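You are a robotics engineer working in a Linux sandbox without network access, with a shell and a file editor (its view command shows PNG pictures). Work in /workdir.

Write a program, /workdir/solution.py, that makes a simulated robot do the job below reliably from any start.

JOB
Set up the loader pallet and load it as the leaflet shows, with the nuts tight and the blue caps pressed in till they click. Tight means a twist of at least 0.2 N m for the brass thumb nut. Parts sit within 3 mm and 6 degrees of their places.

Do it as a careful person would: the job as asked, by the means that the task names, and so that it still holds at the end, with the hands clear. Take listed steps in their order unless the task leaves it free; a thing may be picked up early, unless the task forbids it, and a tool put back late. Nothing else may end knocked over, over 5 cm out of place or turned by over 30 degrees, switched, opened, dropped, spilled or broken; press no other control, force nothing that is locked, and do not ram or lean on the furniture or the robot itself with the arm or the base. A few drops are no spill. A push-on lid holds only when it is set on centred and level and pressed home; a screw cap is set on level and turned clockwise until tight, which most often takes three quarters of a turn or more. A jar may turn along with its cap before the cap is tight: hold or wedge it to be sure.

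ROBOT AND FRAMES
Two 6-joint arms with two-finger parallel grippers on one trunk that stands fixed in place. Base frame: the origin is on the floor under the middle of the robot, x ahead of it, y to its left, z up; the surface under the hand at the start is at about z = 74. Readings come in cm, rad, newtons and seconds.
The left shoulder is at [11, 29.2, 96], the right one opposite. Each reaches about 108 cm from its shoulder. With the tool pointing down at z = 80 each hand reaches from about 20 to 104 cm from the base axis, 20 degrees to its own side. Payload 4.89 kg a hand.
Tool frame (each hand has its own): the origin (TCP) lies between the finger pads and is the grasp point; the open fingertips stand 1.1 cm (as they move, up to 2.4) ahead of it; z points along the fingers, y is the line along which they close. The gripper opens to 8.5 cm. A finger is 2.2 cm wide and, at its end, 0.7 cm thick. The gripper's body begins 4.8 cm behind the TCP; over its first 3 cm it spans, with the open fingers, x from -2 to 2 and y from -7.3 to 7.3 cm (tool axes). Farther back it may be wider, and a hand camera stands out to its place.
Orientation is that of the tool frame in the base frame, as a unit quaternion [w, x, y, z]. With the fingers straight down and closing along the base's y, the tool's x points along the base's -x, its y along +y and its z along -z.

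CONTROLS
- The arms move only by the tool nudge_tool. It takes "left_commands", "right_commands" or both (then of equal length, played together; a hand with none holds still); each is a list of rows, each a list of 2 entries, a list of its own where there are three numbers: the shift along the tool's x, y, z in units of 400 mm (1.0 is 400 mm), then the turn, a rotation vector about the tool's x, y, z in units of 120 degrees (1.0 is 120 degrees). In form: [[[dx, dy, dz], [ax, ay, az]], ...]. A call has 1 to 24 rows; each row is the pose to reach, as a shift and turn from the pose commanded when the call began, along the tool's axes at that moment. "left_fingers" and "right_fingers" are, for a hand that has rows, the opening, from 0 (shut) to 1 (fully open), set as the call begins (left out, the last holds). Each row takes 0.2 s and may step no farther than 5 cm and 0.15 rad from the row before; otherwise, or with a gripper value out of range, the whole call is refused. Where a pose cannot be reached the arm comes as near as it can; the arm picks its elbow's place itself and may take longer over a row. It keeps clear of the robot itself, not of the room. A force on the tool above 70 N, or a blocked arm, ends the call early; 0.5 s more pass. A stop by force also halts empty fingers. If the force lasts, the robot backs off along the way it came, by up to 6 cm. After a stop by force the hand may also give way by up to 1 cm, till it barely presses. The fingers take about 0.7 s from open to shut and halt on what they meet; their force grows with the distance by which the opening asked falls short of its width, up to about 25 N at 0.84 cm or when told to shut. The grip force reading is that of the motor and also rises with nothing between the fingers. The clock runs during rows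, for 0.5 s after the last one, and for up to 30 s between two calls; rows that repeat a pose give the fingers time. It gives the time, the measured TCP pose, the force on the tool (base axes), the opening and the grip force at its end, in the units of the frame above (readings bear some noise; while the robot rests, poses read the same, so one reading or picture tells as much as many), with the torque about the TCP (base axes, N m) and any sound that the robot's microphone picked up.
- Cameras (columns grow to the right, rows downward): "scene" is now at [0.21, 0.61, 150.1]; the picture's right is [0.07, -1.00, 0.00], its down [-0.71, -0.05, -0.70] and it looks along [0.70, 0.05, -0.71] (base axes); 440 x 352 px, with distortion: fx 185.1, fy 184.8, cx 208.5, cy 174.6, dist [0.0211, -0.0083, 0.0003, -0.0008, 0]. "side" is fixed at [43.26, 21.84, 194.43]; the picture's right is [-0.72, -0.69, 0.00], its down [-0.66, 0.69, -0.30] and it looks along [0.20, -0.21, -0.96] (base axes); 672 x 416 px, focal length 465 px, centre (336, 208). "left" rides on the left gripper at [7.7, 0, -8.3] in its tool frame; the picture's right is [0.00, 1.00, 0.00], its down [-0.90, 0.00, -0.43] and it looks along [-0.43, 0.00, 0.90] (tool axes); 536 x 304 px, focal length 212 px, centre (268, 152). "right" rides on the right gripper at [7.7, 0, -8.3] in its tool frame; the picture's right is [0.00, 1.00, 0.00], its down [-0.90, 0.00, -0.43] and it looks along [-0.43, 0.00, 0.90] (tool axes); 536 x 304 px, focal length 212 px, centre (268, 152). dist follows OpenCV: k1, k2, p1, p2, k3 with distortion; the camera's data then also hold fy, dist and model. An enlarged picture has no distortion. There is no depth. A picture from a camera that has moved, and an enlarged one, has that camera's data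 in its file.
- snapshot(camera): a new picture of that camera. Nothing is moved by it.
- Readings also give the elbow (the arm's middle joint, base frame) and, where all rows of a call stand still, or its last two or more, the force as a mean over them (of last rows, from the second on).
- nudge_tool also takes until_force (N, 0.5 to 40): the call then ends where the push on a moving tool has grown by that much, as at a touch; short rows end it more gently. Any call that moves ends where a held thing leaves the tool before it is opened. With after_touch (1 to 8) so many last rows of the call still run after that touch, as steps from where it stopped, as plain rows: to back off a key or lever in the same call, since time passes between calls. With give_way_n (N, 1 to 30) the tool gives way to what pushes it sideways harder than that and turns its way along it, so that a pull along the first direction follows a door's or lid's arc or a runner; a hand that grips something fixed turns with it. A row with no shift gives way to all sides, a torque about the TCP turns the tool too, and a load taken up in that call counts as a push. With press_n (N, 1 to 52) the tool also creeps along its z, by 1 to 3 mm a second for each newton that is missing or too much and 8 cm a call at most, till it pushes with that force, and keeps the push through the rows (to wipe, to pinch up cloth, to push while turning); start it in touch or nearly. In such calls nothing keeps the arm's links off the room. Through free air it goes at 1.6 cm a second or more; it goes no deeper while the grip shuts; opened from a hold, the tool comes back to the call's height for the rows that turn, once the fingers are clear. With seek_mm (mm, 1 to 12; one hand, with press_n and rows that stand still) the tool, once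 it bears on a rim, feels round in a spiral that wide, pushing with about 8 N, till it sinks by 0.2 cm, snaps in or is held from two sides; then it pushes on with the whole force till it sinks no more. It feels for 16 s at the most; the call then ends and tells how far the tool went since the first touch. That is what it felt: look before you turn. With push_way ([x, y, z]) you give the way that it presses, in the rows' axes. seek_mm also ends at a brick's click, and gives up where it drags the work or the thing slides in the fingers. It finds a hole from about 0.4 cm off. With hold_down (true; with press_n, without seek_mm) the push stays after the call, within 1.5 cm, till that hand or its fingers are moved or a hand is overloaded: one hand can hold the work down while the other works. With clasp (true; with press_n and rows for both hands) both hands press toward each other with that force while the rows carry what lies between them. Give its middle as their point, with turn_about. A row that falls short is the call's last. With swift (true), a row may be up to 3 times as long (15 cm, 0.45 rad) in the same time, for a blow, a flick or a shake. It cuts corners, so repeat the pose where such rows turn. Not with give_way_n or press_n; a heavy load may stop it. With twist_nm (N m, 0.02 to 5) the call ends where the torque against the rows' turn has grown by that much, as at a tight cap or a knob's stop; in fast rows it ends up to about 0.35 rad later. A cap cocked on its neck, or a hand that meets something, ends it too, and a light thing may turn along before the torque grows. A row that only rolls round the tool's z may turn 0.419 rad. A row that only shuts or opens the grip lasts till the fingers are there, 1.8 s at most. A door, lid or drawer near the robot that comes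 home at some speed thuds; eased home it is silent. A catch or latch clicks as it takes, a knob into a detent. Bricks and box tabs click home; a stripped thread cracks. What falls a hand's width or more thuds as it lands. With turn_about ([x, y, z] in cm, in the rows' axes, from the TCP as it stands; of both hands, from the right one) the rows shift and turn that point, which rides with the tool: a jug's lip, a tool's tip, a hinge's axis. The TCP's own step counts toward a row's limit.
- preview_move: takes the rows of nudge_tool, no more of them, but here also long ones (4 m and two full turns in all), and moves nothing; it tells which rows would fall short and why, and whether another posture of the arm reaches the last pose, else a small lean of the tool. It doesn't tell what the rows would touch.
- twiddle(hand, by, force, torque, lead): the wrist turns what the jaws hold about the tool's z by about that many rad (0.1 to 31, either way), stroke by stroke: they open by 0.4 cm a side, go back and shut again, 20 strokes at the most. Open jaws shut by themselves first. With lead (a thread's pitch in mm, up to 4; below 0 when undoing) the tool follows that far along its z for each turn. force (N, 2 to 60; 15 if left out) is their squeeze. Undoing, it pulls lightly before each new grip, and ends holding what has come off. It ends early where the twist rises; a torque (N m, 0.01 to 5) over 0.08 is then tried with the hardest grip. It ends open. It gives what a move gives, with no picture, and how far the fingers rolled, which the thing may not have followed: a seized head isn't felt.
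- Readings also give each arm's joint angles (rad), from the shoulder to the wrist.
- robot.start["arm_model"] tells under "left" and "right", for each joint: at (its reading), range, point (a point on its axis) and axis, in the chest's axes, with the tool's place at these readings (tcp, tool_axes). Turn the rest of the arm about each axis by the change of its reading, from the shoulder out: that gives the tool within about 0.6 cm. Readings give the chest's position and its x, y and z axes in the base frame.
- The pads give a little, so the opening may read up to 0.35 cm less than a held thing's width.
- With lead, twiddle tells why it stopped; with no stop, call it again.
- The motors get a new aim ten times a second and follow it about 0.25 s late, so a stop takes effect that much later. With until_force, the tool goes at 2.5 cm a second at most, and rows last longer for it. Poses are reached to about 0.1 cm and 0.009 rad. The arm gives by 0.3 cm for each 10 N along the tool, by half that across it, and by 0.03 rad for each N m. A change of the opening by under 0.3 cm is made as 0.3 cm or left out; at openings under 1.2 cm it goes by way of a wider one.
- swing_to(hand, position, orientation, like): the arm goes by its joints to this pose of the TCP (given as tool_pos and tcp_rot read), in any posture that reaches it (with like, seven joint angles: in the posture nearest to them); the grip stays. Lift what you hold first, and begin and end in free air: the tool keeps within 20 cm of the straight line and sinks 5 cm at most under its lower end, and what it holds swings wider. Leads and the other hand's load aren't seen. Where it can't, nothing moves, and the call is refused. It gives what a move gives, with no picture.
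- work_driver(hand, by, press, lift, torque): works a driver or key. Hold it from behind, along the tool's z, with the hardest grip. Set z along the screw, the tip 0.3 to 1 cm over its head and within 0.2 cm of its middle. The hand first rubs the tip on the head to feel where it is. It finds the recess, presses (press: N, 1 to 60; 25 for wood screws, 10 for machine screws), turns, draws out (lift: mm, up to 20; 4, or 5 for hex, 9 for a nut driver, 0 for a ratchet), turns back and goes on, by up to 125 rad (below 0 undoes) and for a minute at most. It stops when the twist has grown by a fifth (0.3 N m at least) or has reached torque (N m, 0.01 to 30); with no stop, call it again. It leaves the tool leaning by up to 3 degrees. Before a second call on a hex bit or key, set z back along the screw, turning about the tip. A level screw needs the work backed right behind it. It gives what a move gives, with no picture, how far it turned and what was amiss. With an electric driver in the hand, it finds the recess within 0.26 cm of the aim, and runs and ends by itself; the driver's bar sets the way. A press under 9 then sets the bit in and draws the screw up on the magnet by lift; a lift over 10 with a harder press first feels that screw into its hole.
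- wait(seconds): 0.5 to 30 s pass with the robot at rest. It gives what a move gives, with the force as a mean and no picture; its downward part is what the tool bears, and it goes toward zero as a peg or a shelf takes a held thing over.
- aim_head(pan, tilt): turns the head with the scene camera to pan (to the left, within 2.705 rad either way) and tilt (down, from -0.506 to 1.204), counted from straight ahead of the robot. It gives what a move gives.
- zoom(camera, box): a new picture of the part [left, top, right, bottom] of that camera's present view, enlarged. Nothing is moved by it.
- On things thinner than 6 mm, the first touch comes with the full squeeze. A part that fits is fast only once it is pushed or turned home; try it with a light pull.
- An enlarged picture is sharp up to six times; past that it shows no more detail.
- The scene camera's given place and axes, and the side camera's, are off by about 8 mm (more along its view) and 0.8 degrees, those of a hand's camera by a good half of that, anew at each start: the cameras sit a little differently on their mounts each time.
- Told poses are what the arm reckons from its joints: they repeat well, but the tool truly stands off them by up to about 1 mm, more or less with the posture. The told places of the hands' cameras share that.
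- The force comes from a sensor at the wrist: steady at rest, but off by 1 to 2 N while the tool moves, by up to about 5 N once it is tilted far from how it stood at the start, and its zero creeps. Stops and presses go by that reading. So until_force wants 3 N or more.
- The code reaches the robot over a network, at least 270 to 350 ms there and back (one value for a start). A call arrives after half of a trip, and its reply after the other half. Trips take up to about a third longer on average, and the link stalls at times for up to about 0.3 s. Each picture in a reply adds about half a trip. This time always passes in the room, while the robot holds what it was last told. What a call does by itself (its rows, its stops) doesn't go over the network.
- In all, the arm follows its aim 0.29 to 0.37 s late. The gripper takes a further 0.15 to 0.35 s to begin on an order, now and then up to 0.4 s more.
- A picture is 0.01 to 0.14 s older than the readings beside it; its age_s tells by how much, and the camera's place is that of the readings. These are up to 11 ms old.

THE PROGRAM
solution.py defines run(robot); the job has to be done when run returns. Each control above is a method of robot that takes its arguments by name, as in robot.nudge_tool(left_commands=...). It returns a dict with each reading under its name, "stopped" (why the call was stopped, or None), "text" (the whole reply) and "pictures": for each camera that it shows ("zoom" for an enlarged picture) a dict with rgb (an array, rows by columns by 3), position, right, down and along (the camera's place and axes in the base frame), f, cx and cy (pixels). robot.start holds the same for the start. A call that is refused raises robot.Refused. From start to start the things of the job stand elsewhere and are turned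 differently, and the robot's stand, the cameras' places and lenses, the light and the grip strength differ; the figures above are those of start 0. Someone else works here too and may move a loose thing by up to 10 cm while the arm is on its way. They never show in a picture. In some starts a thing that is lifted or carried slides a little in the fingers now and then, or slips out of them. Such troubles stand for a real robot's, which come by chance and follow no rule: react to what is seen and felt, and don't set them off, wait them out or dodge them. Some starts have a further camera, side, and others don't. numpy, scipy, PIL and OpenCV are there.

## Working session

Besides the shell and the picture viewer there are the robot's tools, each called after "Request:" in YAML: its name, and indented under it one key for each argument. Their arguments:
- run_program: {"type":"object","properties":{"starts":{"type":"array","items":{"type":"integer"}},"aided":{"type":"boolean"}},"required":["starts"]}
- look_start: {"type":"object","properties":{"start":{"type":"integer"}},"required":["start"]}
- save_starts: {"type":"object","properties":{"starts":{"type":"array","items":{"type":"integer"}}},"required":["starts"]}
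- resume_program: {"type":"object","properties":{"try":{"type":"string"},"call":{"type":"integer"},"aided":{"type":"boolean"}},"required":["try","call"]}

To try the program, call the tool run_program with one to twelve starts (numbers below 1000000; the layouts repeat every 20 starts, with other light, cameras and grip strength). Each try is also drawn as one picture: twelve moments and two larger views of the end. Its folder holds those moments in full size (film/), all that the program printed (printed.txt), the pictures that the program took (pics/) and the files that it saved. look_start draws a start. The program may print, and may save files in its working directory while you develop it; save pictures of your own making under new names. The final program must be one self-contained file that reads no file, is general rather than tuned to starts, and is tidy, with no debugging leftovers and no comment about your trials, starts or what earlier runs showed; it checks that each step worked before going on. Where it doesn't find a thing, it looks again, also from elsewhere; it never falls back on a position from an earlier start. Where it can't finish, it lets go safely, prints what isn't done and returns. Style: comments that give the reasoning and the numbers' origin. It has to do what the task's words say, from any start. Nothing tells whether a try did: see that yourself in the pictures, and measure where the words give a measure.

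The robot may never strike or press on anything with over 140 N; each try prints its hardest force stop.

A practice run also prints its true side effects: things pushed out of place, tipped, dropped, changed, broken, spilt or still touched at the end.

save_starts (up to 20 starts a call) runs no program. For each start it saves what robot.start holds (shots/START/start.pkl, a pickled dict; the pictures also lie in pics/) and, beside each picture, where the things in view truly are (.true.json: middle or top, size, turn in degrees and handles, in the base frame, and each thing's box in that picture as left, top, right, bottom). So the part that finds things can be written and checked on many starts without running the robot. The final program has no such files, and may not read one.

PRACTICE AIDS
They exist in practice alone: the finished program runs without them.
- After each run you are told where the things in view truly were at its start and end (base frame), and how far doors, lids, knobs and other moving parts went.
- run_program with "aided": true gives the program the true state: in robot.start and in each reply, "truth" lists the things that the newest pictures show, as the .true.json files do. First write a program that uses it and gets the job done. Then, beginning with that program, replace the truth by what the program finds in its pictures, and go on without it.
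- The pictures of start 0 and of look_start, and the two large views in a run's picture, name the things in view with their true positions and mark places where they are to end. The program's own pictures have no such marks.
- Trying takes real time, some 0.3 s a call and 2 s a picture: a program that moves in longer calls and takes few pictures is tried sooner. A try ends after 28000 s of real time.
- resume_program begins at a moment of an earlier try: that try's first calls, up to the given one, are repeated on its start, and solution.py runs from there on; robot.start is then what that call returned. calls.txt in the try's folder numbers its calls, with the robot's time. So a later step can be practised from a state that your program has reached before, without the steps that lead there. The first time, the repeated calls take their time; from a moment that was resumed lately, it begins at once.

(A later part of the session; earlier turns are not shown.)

```bash
cd /workdir/runs; cp -r ../src ../dev/snap/021; awk '/REOPEN/{f=1} f' 020_start12/moves.txt | grep '#' | grep -v 'SITE\|PLACED\|STEP\|STRAY' | head -64 | cut -c1-150; grep -B9 -A3 'passed its limit' 020_start12/moves.txt | head -16 | cut -c1-200
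```

```text
   # REOPEN ['plate', 'nut', 'nut', 'nut', 'hub', 'hub', 'hub', 'cap', 'cap', 'cap', 'blank', 'blank', 'blank', 'marker']
   # PICK nut right cost 0.00 [ 73.47 -22.73  77.08] tilt 0 dir -91 lean 0 width 2.7 bbbccchhhmnnnp
   # UNSCREW [ 73.47 -22.73  77.89]
   # REST nut ('[ 61.64 -46.74  74.  ] tilt 0 dir 0', 'lean 0 cost 0.00') cpu 0
   # HOLD 075_set_aside nut [ 0.31 -0.02  0.    0.    0.   -0.  ] [0.03 0.66]
   # PICK nut left cost 0.04 [73.46  4.87 77.08] tilt 0 dir -91 lean 0 width 2.7 bbbccchhhmnnnp
   # UNSCREW [73.46  4.87 77.18]
   # PRINT a nut has left the fingers
   # IDENT 079_close_look nut at [72.24 -2.34 76.29] -> [71.98 -1.41 76.4 ] tilt 100 dir 135 score -0.10 cpu 4
   # IDENT 081_close_look nut at [42.08 24.3  75.09] -> [40.24 24.13 75.4 ] tilt 80 dir -1 score -0.09 cpu 3
   # IDENT 083_close_look nut at [42.79 -2.24 75.09] -> [41.21 -0.99 74.77] tilt 77 dir 1 score -0.08 cpu 4
   # IDENT 085_close_look nut at [78.64  3.24 76.29] -> [79.94  2.34 74.42] tilt 90 dir 179 score -0.14 cpu 3
   # IDENT 089_close_look nut at [71.56  4.89 76.29] -> [70.96  5.26 76.76] tilt 78 dir -12 score 0.22 cpu 3
   # IDENT 091_close_look nut at [72.51 10.64 75.09] -> [73.77  8.23 75.46] tilt 119 dir 97 score 0.05 cpu 3
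   # IDENT 095_close_look nut at [42.69 28.32 75.09] -> [43.7  28.38 73.67] tilt 95 dir 180 score -0.12 cpu 3
   # IDENT 097_close_look nut at [42.91 37.07 75.09] -> [40.78 36.9  78.52] tilt 80 dir 0 score -0.12 cpu 3
   # IDENT 101_close_look nut at [75.32  4.99 76.29] -> [73.56  4.83 77.3 ] tilt 4 dir -170 score 0.56 cpu 3
   # PICK nut left cost 0.01 [73.51  4.82 77.3 ] tilt 0 dir -170 lean 0 width 2.7 bbbccchhhmnnnp
   # PRINT a nut has left the fingers
   # IDENT 106_close_look nut at [91.74 30.12 75.09] -> [90.14 30.34 74.1 ] tilt 46 dir 94 score 0.07 cpu 4
   # IDENT 108_close_look nut at [42.99 17.46 75.09] -> [40.65 17.85 77.5 ] tilt 90 dir -0 score -0.04 cpu 3
   # IDENT 110_close_look nut at [78.62  3.61 76.29] -> [79.87  2.43 74.93] tilt 88 dir 179 score -0.15 cpu 3
   # IDENT 114_close_look nut at [71.54  4.9  76.29] -> [72.78  4.85 77.24] tilt 23 dir -3 score 0.25 cpu 3
   # IDENT 116_close_look nut at [72.91 -2.67 76.29] -> [72.92 -2.75 74.71] tilt 72 dir -135 score 0.03 cpu 3
   # IDENT 118_close_look nut at [72.42  9.53 75.09] -> [70.31  9.54 76.8 ] tilt 93 dir -30 score -0.09 cpu 3
   # IDENT 122_close_look nut at [42.44 37.38 75.09] -> [42.72 37.71 77.27] tilt 88 dir -180 score -0.14 cpu 4
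   # IDENT 126_close_look nut at [41.88 13.67 75.09] -> [41.8  14.36 76.95] tilt 106 dir 180 score -0.03 cpu 4
   # IDENT 128_close_look nut at [75.31  4.93 76.29] -> [73.53  4.81 77.31] tilt 3 dir 160 score 0.52 cpu 4
   # IDENT 130_close_look nut at [73.49  4.82 78.11] -> [73.51  4.75 77.29] tilt 3 dir 131 score 0.61 cpu 4
   # PICK nut left cost 0.01 [73.48  4.79 77.29] tilt 0 dir 131 lean 0 width 2.7 bbbccchhhmnnnp
   # PRINT the left arm was stopped: stopped in row 3 (left hand): the force on the tool passed its limit at 70 N (the readings are from after the sto
   # REST nut ('[73.64 21.66 74.  ] tilt 0 dir 0', 'lean 0 cost 0.00') cpu 0
   # PRINT a nut has left the fingers
   # IDENT 135_close_look nut at [78.6   3.46 76.29] -> [77.93  2.04 75.95] tilt 77 dir -0 score -0.22 cpu 3
   # IDENT 139_close_look nut at [81.42 30.94 75.09] -> [80.49 30.9  73.88] tilt 93 dir 149 score 0.00 cpu 3
   # IDENT 141_close_look nut at [80.51 33.58 75.09] -> [79.79 31.56 75.79] tilt 120 dir 151 score 0.00 cpu 4
   # IDENT 143_close_look nut at [81.3  35.64 75.09] -> [82.51 35.87 73.99] tilt 46 dir 2 score 0.00 cpu 4
   # IDENT 145_close_look nut at [71.59  4.96 76.29] -> [72.85  4.86 77.26] tilt 20 dir -5 score 0.27 cpu 4
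   # IDENT 149_close_look nut at [42.42 23.74 75.09] -> [40.25 23.91 75.71] tilt 81 dir -0 score -0.08 cpu 3
   # IDENT 151_close_look nut at [40.8  28.63 75.09] -> [43.51 28.78 73.6 ] tilt 90 dir 178 score -0.17 cpu 3
   # IDENT 155_close_look nut at [39.29 31.75 75.09] -> [41.47 30.35 75.51] tilt 117 dir 179 score 0.12 cpu 3
   # IDENT 157_close_look nut at [75.39  4.89 76.29] -> [73.85  5.65 77.04] tilt 29 dir -115 score 0.33 cpu 3
   # IDENT 159_close_look nut at [73.68  5.3  77.74] -> [73.59  4.8  77.27] tilt 5 dir 159 score 0.53 cpu 3
   # PICK nut left cost 0.02 [73.53  4.82 77.27] tilt 0 dir 159 lean 0 width 2.7 bbbccchhhmnnnp
   # PRINT a nut has left the fingers
   # IDENT 164_close_look nut at [73.72 36.06 75.09] -> [72.77 37.05 76.95] tilt 105 dir -93 score 0.01 cpu 3
   # IDENT 166_close_look nut at [78.2   5.12 76.29] -> [78.5   6.02 73.69] tilt 15 dir 91 score 0.27 cpu 3
   # IDENT 168_close_look nut at [ 73.57 -11.3   76.29] -> [73.53 -9.58 76.99] tilt 65 dir -45 score -0.08 cpu 3
   # IDENT 172_close_look nut at [71.43  4.99 76.29] -> [72.74  6.34 76.32] tilt 41 dir -58 score 0.16 cpu 3
   # IDENT 174_close_look nut at [78.37  1.9  76.29] -> [79.51  0.5  76.39] tilt 106 dir -180 score -0.01 cpu 3
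   # IDENT 176_close_look nut at [ 62.8  -28.35  76.29] -> [ 61.97 -28.4   74.02] tilt 112 dir -96 score -0.06 cpu 3
   # IDENT 178_close_look nut at [ 64.54 -10.83  76.29] -> [ 64.16 -10.29  76.48] tilt 106 dir -46 score 0.14 cpu 3
   # IDENT 182_close_look nut at [73.53  2.74 76.29] -> [73.55  3.7  76.16] tilt 27 dir 90 score 0.38 cpu 3
   # IDENT 184_close_look nut at [73.55  4.07 76.87] -> [73.5   4.78 77.34] tilt 1 dir 121 score 0.53 cpu 4
   # PICK nut left cost 0.02 [73.49  4.79 77.34] tilt 0 dir 121 lean 0 width 2.7 bbbccchhhmnnnp
   # PRINT a nut has left the fingers
   # IDENT 189_close_look nut at [78.28  4.4  76.29] -> [78.02  2.7  75.43] tilt 77 dir -0 score -0.18 cpu 3
   # IDENT 191_close_look nut at [ 73.29 -11.08  76.29] -> [74.36 -8.89 76.28] tilt 105 dir -45 score 0.03 cpu 3
   # IDENT 193_close_look nut at [71.35 35.96 75.09] -> [72.68 36.68 74.36] tilt 120 dir 87 score 0.01 cpu 4
   # IDENT 197_close_look nut at [82.18 33.36 75.09] -> [82.95 34.36 75.3 ] tilt 89 dir 15 score 0.01 cpu 4
   # IDENT 199_close_look nut at [71.52  4.81 76.29] -> [71.38  5.5  75.92] tilt 65 dir -17 score 0.23 cpu 4
   # IDENT 201_close_look nut at [72.87 -2.67 76.29] -> [73.06 -1.61 77.  ] tilt 75 dir -139 score 0.05 cpu 4
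   # IDENT 205_close_look nut at [42.26 26.11 75.09] -> [43.4  27.39 75.61] tilt 93 dir 178 score -0.11 cpu 4
   # IDENT 207_close_look nut at [42.21 28.94 75.09] -> [43.68 28.37 73.99] tilt 96 dir -180 score -0.12 cpu 4
   # IDENT 128_close_look nut at [75.31  4.93 76.29] -> [73.53  4.81 77.31] tilt 3 dir 160 score 0.52 cpu 4
1436.0 l follow<travel<face rows 19 op 8.5  -> [73.45, 3.86, 90.73] err [-0.04, -0.02, -0.04] roll -1.29 lean 11 F [-0.7, -1.2, 0.1] Mz 0.03 w 8.50  
1441.4 l follow<travel<face rows 19 op 8.5  -> [73.93, 5.63, 90.72] err [-0.03, -0.0, -0.05] roll 1.43 lean 11 F [-0.6, -0.4, 1.1] Mz -0.01 w 8.50  
   # IDENT 130_close_look nut at [73.49  4.82 78.11] -> [73.51  4.75 77.29] tilt 3 dir 131 score 0.61 cpu 4
   # STEP plate view 132 cpu 217
   # PICK nut left cost 0.01 [73.48  4.79 77.29] tilt 0 dir 131 lean 0 width 2.7 bbbccchhhmnnnp
1447.5 l follow<travel<hover rows 3 op 4.5  -> [73.48, 4.77, 88.17] err [0.0, -0.02, 0.05] roll 1.63 lean 0 F [-0.3, -0.7, 0.8] Mz 0.01 w 4.53  
1453.2 l feel<pick<step rows 17 op None {'until_force': 4.0} -> [73.49, 4.74, 80.13] err [0.01, -0.05, 0.01] roll 1.63 lean 0 F [-0.9, -1.3, 0.4] Mz 0.00 w 4.53  
1455.0 l grip<pick<step rows 2 op 0  -> [73.44, 4.76, 80.11] err [-0.04, -0.03, -0.01] roll 1.64 lean 0 F [-2.8, -0.2, 1.1] Mz 0.00 w 2.67  
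1456.6 l follow<rise<pick rows 3 op None  -> [73.44, 4.78, 80.83] err [-0.04, -0.01, -2.29] roll 1.64 lean 0 F [-0.9, -0.8, -2.1] Mz -0.02 w 2.67 stopped in row 3 (left hand): the force on the tool pa
   # PRINT the left arm was stopped: stopped in row 3 (left hand): the force on the tool passed its limit at 70 N (the readings are from after the stop); the commanded pose is now the measured one
   # STEP plate view 133 cpu 219
   # REST nut ('[73.64 21.66 74.  ] tilt 0 dir 0', 'lean 0 cost 0.00') cpu 0
1458.0 l follow<travel<hover rows 7 op None  -> [73.31, 4.74, 85.88] err [-0.33, -16.89, 0.06] roll 1.64 lean 0 F [-0.2, -0.9, 0.4] Mz 0.00 w 0.00 stopped in row 3 (left hand): the held thing left the
```

```bash
cd /workdir; ls; ls dev dev/snap; wc -l src/*; cat dev/mk.sh; cat /tmp/p1.py
```

```text
__pycache__
dev
main.py
pics
runs
shots
solution.py
src
start0
dev:
ba1.py
base.py
base2.py
geo.py
lathe.py
lib.py
mk.sh
mont.py
par.sh
prof.py
prof2.py
prof3.py
rect.py
show.py
snap
stats.py
sv.py
t1.py
t10.py
t11.py
t12.py
t2.py
t20.py
t21.py
t22.py
t23.py
t24.py
t25.py
t26.py
t27.py
t28.py
t29.py
t3.py
t30.py
t31.py
t32.py
t33.py
t34.py
t35.py
t36.py
t37.py
t4.py
t5.py
t6.py
t7.py
t8.py
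t9.py
tail.py
x_drop.py
x_pocket.py
x_skip.py
x_slip.py

dev/snap:
015
017
018
019
020
021
   379 src/a_geometry.py
   331 src/b_vision.py
   196 src/c_motion.py
   179 src/d_scene.py
   235 src/e_finding.py
   310 src/f_planning.py
   228 src/g_rig.py
   450 src/h_job.py
  2308 total
#!/bin/bash
cd /workdir; cat src/[a-z]_*.py > main.py
if [ "$1" = final ]; then cp main.py solution.py; else cat main.py dev/tail.py $1 > solution.py; fi
python3 -m py_compile solution.py
import re
def sub(f, a, b, n=1):
    p='/workdir/src/'+f; s=open(p).read()
    assert s.count(a)>=1, (f,a[:60])
    assert n!=1 or s.count(a)==1, (f,a[:60],s.count(a))
    open(p,'w').write(s.replace(a,b))
```

```bash
cd /workdir; cat src/h_job.py
```

```text
# --------------------------------------------------------------------- job

LEAD = 0.125 / (2 * np.pi)    # cm to a rad on the studs, M8
STROKE = 2 * ROLL_LIMIT - 0.7
NUT_PERCH = 0.7       # a nut rests this high over the plate before it is turned
TIGHT = 0.2           # N m, from the job
TOUCH = 4.0           # N; the reading wanders by up to 2 N in a move
SEATED = 0.25         # a part that ends higher than this may stand on something
FASTENED = ('nut', 'cap')


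class Job(Rig):
    def __init__(self, robot):
        super().__init__(robot)
        self.sites, self.planner = [], None
        self.strayed = []     # parts that have to be found again
        self.stance = None    # the last one that a hand went to
        self.searches = 0     # in a row without a find
        self.deadlocks = 0    # times that no way was found to go on

    # ---- seeing a part in the fingers and at its site

    def see_hold(self, arm, view):
        """Fits how the part lies in the fingers; it may have slid or swung between the pads."""
        shape, pivot, is_plate = arm.held.shape, invert(arm.hold)[:3, 3], arm.held.kind == 'plate'

        def fitted(start, spread, reach):
            spread = [*spread, 0.1 if is_plate else FIXED]
            x = fit([view], shape, lambda x: [invert(arm.mount) @ varied(start, x, pivot)], spread, reach)
            return varied(start, x, pivot)

        def score(hold):
            return view.score(shape, view.tool @ hold)[0]

        if is_plate:
            swings = lattice([0], [0], [0, 0.4, 0.8], [0], span(0.3, 0.03), span(0.21, 0.03))
            tries = [view.search(shape, view.tool @ varied(arm.hold, swings, pivot), 0.45)]
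        else:
            slides = [lattice(span(1, 0.2), [0], np.arange(-0.6, 2.5, 0.2), [0], [pitch], [0])
                      for pitch in span(MOST_TILT.get(arm.held.kind, np.pi), np.pi / 16)]
            tries = [view.search(shape, view.tool @ varied(arm.hold, slide, shape.middle), 0.25) for slide in slides]
        likeliest = [invert(view.tool) @ pose for pose, _ in sorted(tries, key=lambda found: -found[1])[:3]]
        near, *far = (fitted(start, [0.5, 0.1, 0.5, 0.03, 0.1], 0.5) for start in [arm.hold, *likeliest])
        # The camera tells a slide along the fingers poorly from one across them, so
        # each freer fit has to be clearly better than the one before.
        hold = near if is_plate else fitted(arm.hold, [0.3, 0.1, FIXED, FIXED, FIXED], 0.3)
        if score(near) > max(score(hold), 0.15) + 0.1:
            hold = near
        if max(map(score, far)) > max(score(hold), score(near), 0.3) + 0.1:
            hold = max(far, key=score)
        arm.hold = hold
        if score(hold) < 0.3:
            arm.grip(0)    # if the part has only just slipped out, the fingers now close

    def unhidden(self, view, site):
        """The view without the parts that stand round a site or hang over it."""
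        around = [thing for thing in self.bench.things if thing.kind not in ('plate', 'spacer')
                  and length(thing.pose[:2, 3] - site.pose[:2, 3]) > 1]
        return view.without(around + ([view.arm.load] if view.arm.held else []))

    def see_site(self, view, site):
        """Where a site is in this view.  Part and mark share the camera's errors, so these cancel."""
        view, mark = self.unhidden(view, site), site.mark
        turn = 0.005 if mark.shape.radius > 5 else FIXED
        pose = refine([view], mark.shape, mark.pose, [0.15, 0.15, FIXED, FIXED, FIXED, turn], 0.3)
        if view.score(mark.shape, pose)[0] < 0.4:
            return site.pose
        return pose @ invert(mark.pose) @ site.pose

    def see_placed(self, view, site):
        """The pose of the part that sits at a site, or None."""
        view = self.unhidden(view, site)
        pose = settle([view], site.kind, site.pose)
        return pose if view.score(SHAPES[site.kind], pose)[0] > 0.35 and site.seats(pose) else None

    def confirm(self, site, view):
        """Checks that a part sits at its site, in this view or else in a closer one; gives its pose."""
        thing, pose = site.thing, self.see_placed(view, site)
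        if pose is None:
            arm = self.face(thing.middle, 24, obstacles=self.bench.obstacles([thing]))
            pose = self.see_placed(arm.view(thing.points, 3), site) if arm else None
        if pose is None:
            site.thing, site.fault, thing.placed = None, None, False
            raise Lost(thing, 'does not show at its site')
        return pose

    def inspect(self):
        """Looks over the pallet for parts that have left their sites.  Spacers lie hidden; nuts and caps are fast."""
        arm = self.face(self.bench.at(0, 0, 2), 36)
        if arm:
            view = arm.view(self.bench.pallet.points, 2)
            for site in self.sites:
                if site.thing and site.kind not in ('spacer', *FASTENED):
                    self.confirm(site, view)

    # ---- taking and letting go

    def hover(self, stance):
        """Goes over a stance, high enough for the camera to see past the fingers and their load."""
        arm, target, self.stance = stance.arm, stance.target, stance
        height = 8 if not arm.held else (target.depth if isinstance(target, Site) else 0) + 3.5
        opening = None if arm.held else stance.opening
        self.travel(arm, self.aloft(arm, raised(stance.tool, height), opening or arm.opening), opening)

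    def is_over(self, stance):
        """Whether the hand can go straight down to the stance."""
        arm = stance.arm
        above = arm.drawn_in(raised(stance.tool, arm.aim[2, 3] - stance.tool[2, 3]))
        return length(above[:3, 3] - arm.aim[:3, 3]) < 1.5 and angle_between(above, arm.aim) < 0.12

    def pick(self, take):
        arm, thing = take.arm, take.target
        for _ in range(3):
            self.hover(take)
            thing.quality = 0    # this view comes last and is the nearest
            Survey(arm.view(), self.bench).update()
            if thing not in self.bench.things:
                raise Lost(thing, 'has gone from its place')
            take = self.planner.likewise(take, thing)
            if not take:
                return
            if self.is_over(take):
                break
        else:
            raise Lost(thing, 'does not show where it stands')
        if abs(arm.opening - take.opening) > 0.3:
            arm.grip(take.opening)
        if arm.feel(take.tool, TOUCH, 0.5):
            if arm.pose[2, 3] > take.tool[2, 3] + 0.3:
                self.planner.failed.append(take.tool)
                raise Lost(thing, 'is not where the fingers went down')
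            arm.rise(0.2)    # that was the table
        arm.grip(0)
        if abs(arm.opening - take.width) > 0.3:
            arm.grip(take.opening)
            self.planner.failed.append(take.tool)
            raise Lost(thing, 'was missed by the fingers')
        arm.hold = take.hold.copy()
        arm.hold[[0, 2], 3] = (invert(arm.pose) @ take.pose)[[0, 2], 3]    # along y the pads centre it
        if thing.screwed:
            self.unscrew(arm, thing, GRIPS['nut'][0] + 1.0)
        self.bench.things.remove(thing)
        arm.held, thing.failures, thing.screwed = thing, 0, False
        arm.rise(3)

    def let_go(self, arm, opening):
        thing = arm.release()
        self.bench.things.append(thing)
        arm.grip(opening)
        return thing

    def set_aside(self, arm, sites):
        """Puts the held part down on a free spot, as nearly upright as the hold allows."""
        thing, origin, stance = arm.held, arm.held.middle, self.planner.resting_place(arm, sites)
        if stance:
            self.hover(stance)
            view = arm.view()
            self.see_hold(arm, view)
            Survey(view, self.bench).update()
            stance = self.planner.loaded(arm, stance.target)
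        if not stance:
            raise Trouble(f'there is no room to put down a {thing.kind}')
        if not self.is_over(stance):
            self.hover(stance)
        if not arm.feel(raised(stance.tool, 1), TOUCH, 0.5):
            arm.feel(raised(stance.tool, -0.2), TOUCH, 0.2)
        thing.failures += 1
        # If it stops early at one spot after another, the part hangs lower than is thought.
        if arm.pose[2, 3] > stance.tool[2, 3] + 0.6 and thing.failures < 5:
            self.bench.surface[self.bench.ground.cells(stance.target.points)] = OTHER
            raise Trouble(f'something is in the way under a {thing.kind}')
        settles = thing.kind != 'plate' and not self.bench.stands_plainly(stance.target)
        self.let_go(arm, stance.opening + settles)
        thing.pose, thing.shifted = stance.pose, True
        arm.rise(3)
        if settles:
            self.strayed.append(thing)
        elif thing.kind == 'plate':
            self.look(origin, 30)    # it may have hidden something

    # ---- fitting

    def insert(self, arm, site, pose):
        """Lowers the held part into its site; tells whether it has gone in."""
        def gap():
            return arm.load.pose[2, 3] - pose[2, 3] - perch

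        perch = {'nut': NUT_PERCH, 'cap': 0.11}.get(site.kind, 0)   # a cap stands proud till it is pressed
        goal = pose @ invert(arm.hold)
        if not arm.feel(raised(goal, site.depth + 0.5), TOUCH, 0.5):
            arm.feel(raised(goal, perch - 0.15), TOUCH + 1, 0.2)
        # A nut on the stud's rim is hardly higher than one on its middle, so it always feels round.
        if site.kind == 'nut' or SEATED < gap() < site.depth + 0.3:
            arm.press(8, seek_mm=3 if site.kind == 'nut' else 4)
            if gap() > SEATED:
                arm.feel(raised(arm.aim, -gap() - 0.15), TOUCH + 1, 0.2)
        # A part on a rim is a whole depth too high; under half of that it has only slid in the fingers.
        return abs(gap()) < {'nut': 0.35, 'plate': 0.35}.get(site.kind, site.depth / 2)

    def holds_fast(self, arm):
        """A light pull, less than a hub weighs."""
        start = arm.pose
        arm.glide(start)
        before = arm.force[2]
        arm.glide(raised(start, 0.22))
        fast = arm.force[2] < before - 2.5
        arm.glide(start)
        return fast

    def click_in(self, arm):
        """A cap clicks at about 19 N."""
        arm.heard = ''
        for force in (28, 42):
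            arm.press(force, 8)
            if 'snap' in arm.heard or 'click' in arm.heard:
                return True
        return self.holds_fast(arm)

    def screw(self, arm, axis, angle, step, **options):
        """Turns the hand clockwise about an upright axis; with a nut in its fingers it follows the thread.

        Gives the point on the axis, moved along with the nut, and whether the turn was stopped.
        """
        start, before = arm.aim, arm.posture(arm.pose)[1]
        feed = LEAD * UP * (arm.opening < GRIPS['nut'][0] + 0.3)
        angles = np.linspace(0, angle, int(abs(angle) / step + 0.999) + 1)[1:]
        rows = frame(axis - np.outer(angles, feed)) @ spin(-angles) @ frame(-axis) @ start
        stopped = False
        for first in range(0, len(rows), ROWS):
            stopped = stopped or arm.send(rows[first:first + ROWS], **options)['stopped']
        return axis - (before - arm.posture(arm.pose)[1]) * feed, stopped

    def wind_back(self, arm, axis, way):
        """Sets the open hand square over a nut, ready for a whole stroke: clockwise (1) or the other way (-1)."""
        upright = frame(axis) @ spin(yaw_of(arm.aim @ DOWN)) @ invert(ideal_hold('nut', 0))
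        arm.glide(upright)
        self.screw(arm, axis, arm.posture(upright)[1] - way * (ROLL_LIMIT - 0.15), ROW_ROLL)

    def start_nut(self, arm):
        """The first stroke, which takes the thread; tells whether it did."""
        self.screw(arm, arm.load.pose[:3, 3], FIRST_STROKE, ROW_TURN)
        return self.holds_fast(arm)

    def tighten(self, arm, site, axis, opening):
        """Spins a started nut down stroke by stroke, then measures the twist in small steps."""
        for _ in range(14):    # twice as many as the thread takes
            self.wind_back(arm, axis, 1)
            zero = arm.twist
            arm.grip(0)
            if abs(arm.opening - GRIPS['nut'][0]) > 0.3:
                arm.grip(opening)
                return False
            near = axis[2] - site.pose[2, 3] < 0.2
            axis, stopped = self.screw(arm, axis, STROKE, ROW_ROLL / (2 if near else 1), twist_nm=0.12)
            twists = [0]
            while stopped and len(twists) < 16 and max(twists) < 1.5 * TIGHT:
                self.screw(arm, axis, 0.04, 0.04)
                twists.append(arm.twist - zero)
            arm.grip(opening)
            if max(twists) > 1.2 * TIGHT:
                return True
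        return False

    def unscrew(self, arm, nut, opening):
        """Spins a nut up stroke by stroke, till a light pull lifts it."""
        for _ in range(14):
            arm.grip(opening)
            self.wind_back(arm, nut.pose[:3, 3], -1)
            arm.grip(0)
            nut.pose = frame(self.screw(arm, nut.pose[:3, 3], -STROKE, ROW_ROLL)[0])
            if not self.holds_fast(arm):
                return
        arm.grip(opening)
        raise Trouble('a nut does not come off')

    def fill(self, site, thing, pose):
        site.thing, thing.placed, thing.pose = thing, True, pose
        # A hub has 2 mm of play in its pocket, and its cap has to follow.
        for cap in self.sites:
            if site.kind == 'hub' and cap.kind == 'cap' and cap.mark.collides(thing):
                cap.pose, cap.mark.pose = pose @ invert(cap.mark.pose) @ cap.pose, pose

    def place(self, put):
        arm, site, thing = put.arm, put.target, put.arm.held
        thing.failures += 1
        for _ in range(3):
            self.hover(put)
            view = arm.view(np.vstack([arm.load.points, Thing(site.kind, site.pose).points]), 4)
            self.see_hold(arm, view)
            put = self.planner.loaded(arm, site)
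            if not put:
                return
            if self.is_over(put):
                break
        else:
            raise Trouble(f'a {site.kind} keeps moving in the fingers')
        if not self.insert(arm, site, self.see_site(view, site) @ invert(site.pose) @ put.pose):
            raise Trouble(f'a {site.kind} did not go in')
        if site.kind == 'cap' and not self.click_in(arm):
            raise Trouble('a cap did not click')
        if site.kind == 'nut' and not self.start_nut(arm):
            raise Trouble('a nut did not take the thread')
        opening = GRIPS['nut'][0] + 1.0 if site.kind == 'nut' else put.opening
        axis = self.let_go(arm, opening).pose[:3, 3]
        self.fill(site, thing, site.pose)
        if site.kind == 'nut':
            site.fault, thing.screwed = 'is not tight', True
            if self.tighten(arm, site, axis, opening):
                site.fault = None
        arm.rise(3)
        # The twist and the click have proved a nut and a cap; the others are looked at.
        if site.fault or site.kind not in FASTENED:
            self.travel(arm, self.aloft(arm, raised(put.tool, 8), arm.opening))
            self.fill(site, thing, self.confirm(site, arm.view(thing.points, 3)))

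    # ---- the order of work

    def recover(self, thing):
        """Looks for a part round the place where it was last known."""
        if thing in self.bench.things:
            self.bench.things.remove(thing)
        self.seek(thing.kind, at_height(thing.middle[:2] + np.vstack([(0, 0), ring_of(14, 4)]), TABLE_Z))

    def search(self, kind):
        """Looks for a part all over the table from other places, then under the plates, then for a fallen one."""
        self.searches += 1
        if self.searches > 6:
            raise Stuck(f'a {kind} is not to be found')
        plates = [plate for plate in self.bench.loose('plate') if not plate.shifted]
        if plates and self.searches > 1:
            # Spacers and nuts are laid out on the left, so the plate there is the likelier one.
            take = self.planner.first([max(plates, key=lambda plate: plate.pose[1, 3])])
            if take:
                return self.pick(take)
        if kind in LARGE and self.searches % 2:
            self.comb_pallet(kind)
            if self.bench.loose(kind):
                return
        if self.searches > 1:
            self.check_leaflet()
        targets = [target for arm in self.arms for target in self.survey_spots(arm, 9 * (-1) ** self.searches)]
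        self.seek(kind, targets, fallen=self.searches > 1, slant=0.1 * (self.searches % 5))

    def reopen(self, things):
        """A part in a pocket leaves the fingers no room, so that plate and its nuts count as loose again."""
        middles = [thing.middle for thing in things]
        for plate in [site for site in self.sites if site.kind == 'plate' and site.thing]:
            if np.all(np.abs(apply(invert(plate.pose), middles)) < (11, 3, 1.2), 1).any():
                for site in self.sites:
                    in_row = abs((invert(plate.pose) @ site.pose)[1, 3]) < 1
                    if in_row and site.thing and site.kind in ('plate', 'nut'):
                        site.thing.placed, site.thing, site.fault = False, None, None

    def step(self, sites):
        """One thing to do for these sites, which are all of the kind that is due."""
        kind, planner = sites[0].kind, self.planner
        for arm in self.arms:
            if arm.held:
                baffled = arm.held.failures >= 2    # a fresh grip may help, or something is amiss on the pallet
                ready = arm.held.kind == kind and not is_fallen(arm.held) and not baffled
                put = cheapest(planner.loaded(arm, site) for site in sites if ready)
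                if put:
                    return self.place(put)
                self.set_aside(arm, sites)
                return self.inspect() if baffled else None
        if self.strayed:
            self.recover(self.strayed[-1])
            self.strayed.pop()
            return
        things = self.bench.loose(kind)
        if not things:
            return self.search(kind)
        self.searches = 0
        for site, thing in itertools.product(sites, things):
            if kind not in FASTENED and site.seats(thing.pose) and not planner.hemmed_in(site, [thing]):
                return self.fill(site, thing, thing.pose)    # it has fallen into place
        take = planner.direct(things, sites)
        if not take:
            # It goes by way of a free spot, unless something else has to move first.
            take = planner.first(things)
            if not (take and planner.first(sites, [take.target])):
                take = planner.culprit(sites if take else things)
        if take:
            return self.pick(take)
        self.deadlocks += 1
        if self.deadlocks > 6:
            raise Stuck(f'no {kind} can be brought to its site')
        if self.deadlocks % 2 == 0:
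            return self.reopen(self.bench.loose())
        # What is known of these parts, or of those on the pallet, may be wrong: they are found anew.
        self.strayed = [thing for thing in self.bench.loose() if thing in things or self.bench.over_pallet(thing.middle)]

    def work(self):
        """Goes on step by step.  The 20 parts take two steps each; the rest is for mishaps."""
        troubles = 0
        for _ in range(160):
            self.stance = None
            try:
                if not self.sites:
                    self.prepare()
                    self.sites, self.planner = lay_out(self.bench.pallet.pose), Planner(self.bench, self.arms)
                waiting = [site for site in self.sites if not site.thing]
                if not waiting:
                    return self.inspect()
                self.step([site for site in waiting if site.kind == waiting[0].kind])
            except (Trouble, self.robot.Refused) as trouble:
                print(trouble)
                troubles += 1
                if troubles > (25 if self.sites else 2):
                    raise Stuck('too much has gone wrong')
                if isinstance(trouble, Lost):
                    self.strayed.append(trouble.thing)
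                elif self.stance:
                    self.planner.failed.append(self.stance.tool)
        raise Stuck('the work does not get on')

    def lower(self, arm):
        """Lets go of a part for which no spot was found, once it bears on whatever is beneath."""
        arm.feel(raised(arm.aim, TABLE_Z - arm.load.points[:, 2].min() - 0.5), TOUCH, 0.5)
        self.let_go(arm, arm.opening + 1.5)
        arm.rise(3)

    def withdraw(self):
        """Puts down whatever is held and takes the hands clear, whichever of that can be done."""
        for arm in self.arms if self.bench else ():
            for action in (lambda: arm.held and self.set_aside(arm, []), lambda: arm.held and self.lower(arm),
                           lambda: self.park(arm)):
                try:
                    action()
                except (Trouble, self.robot.Refused) as trouble:
                    print(trouble)

    def report(self):
        left = [f'a {site.kind} {site.fault or "is not in place"}' for site in self.sites if site.fault or not site.thing]
        if not self.sites:
            left = ['nothing has been fitted']
        print('not done: ' + '; '.join(left) if left else 'done')


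def run(robot):
    job = Job(robot)
    try:
        job.work()
    except Stuck as reason:
        print('giving up:', reason)
    finally:
        job.withdraw()
        job.report()
```

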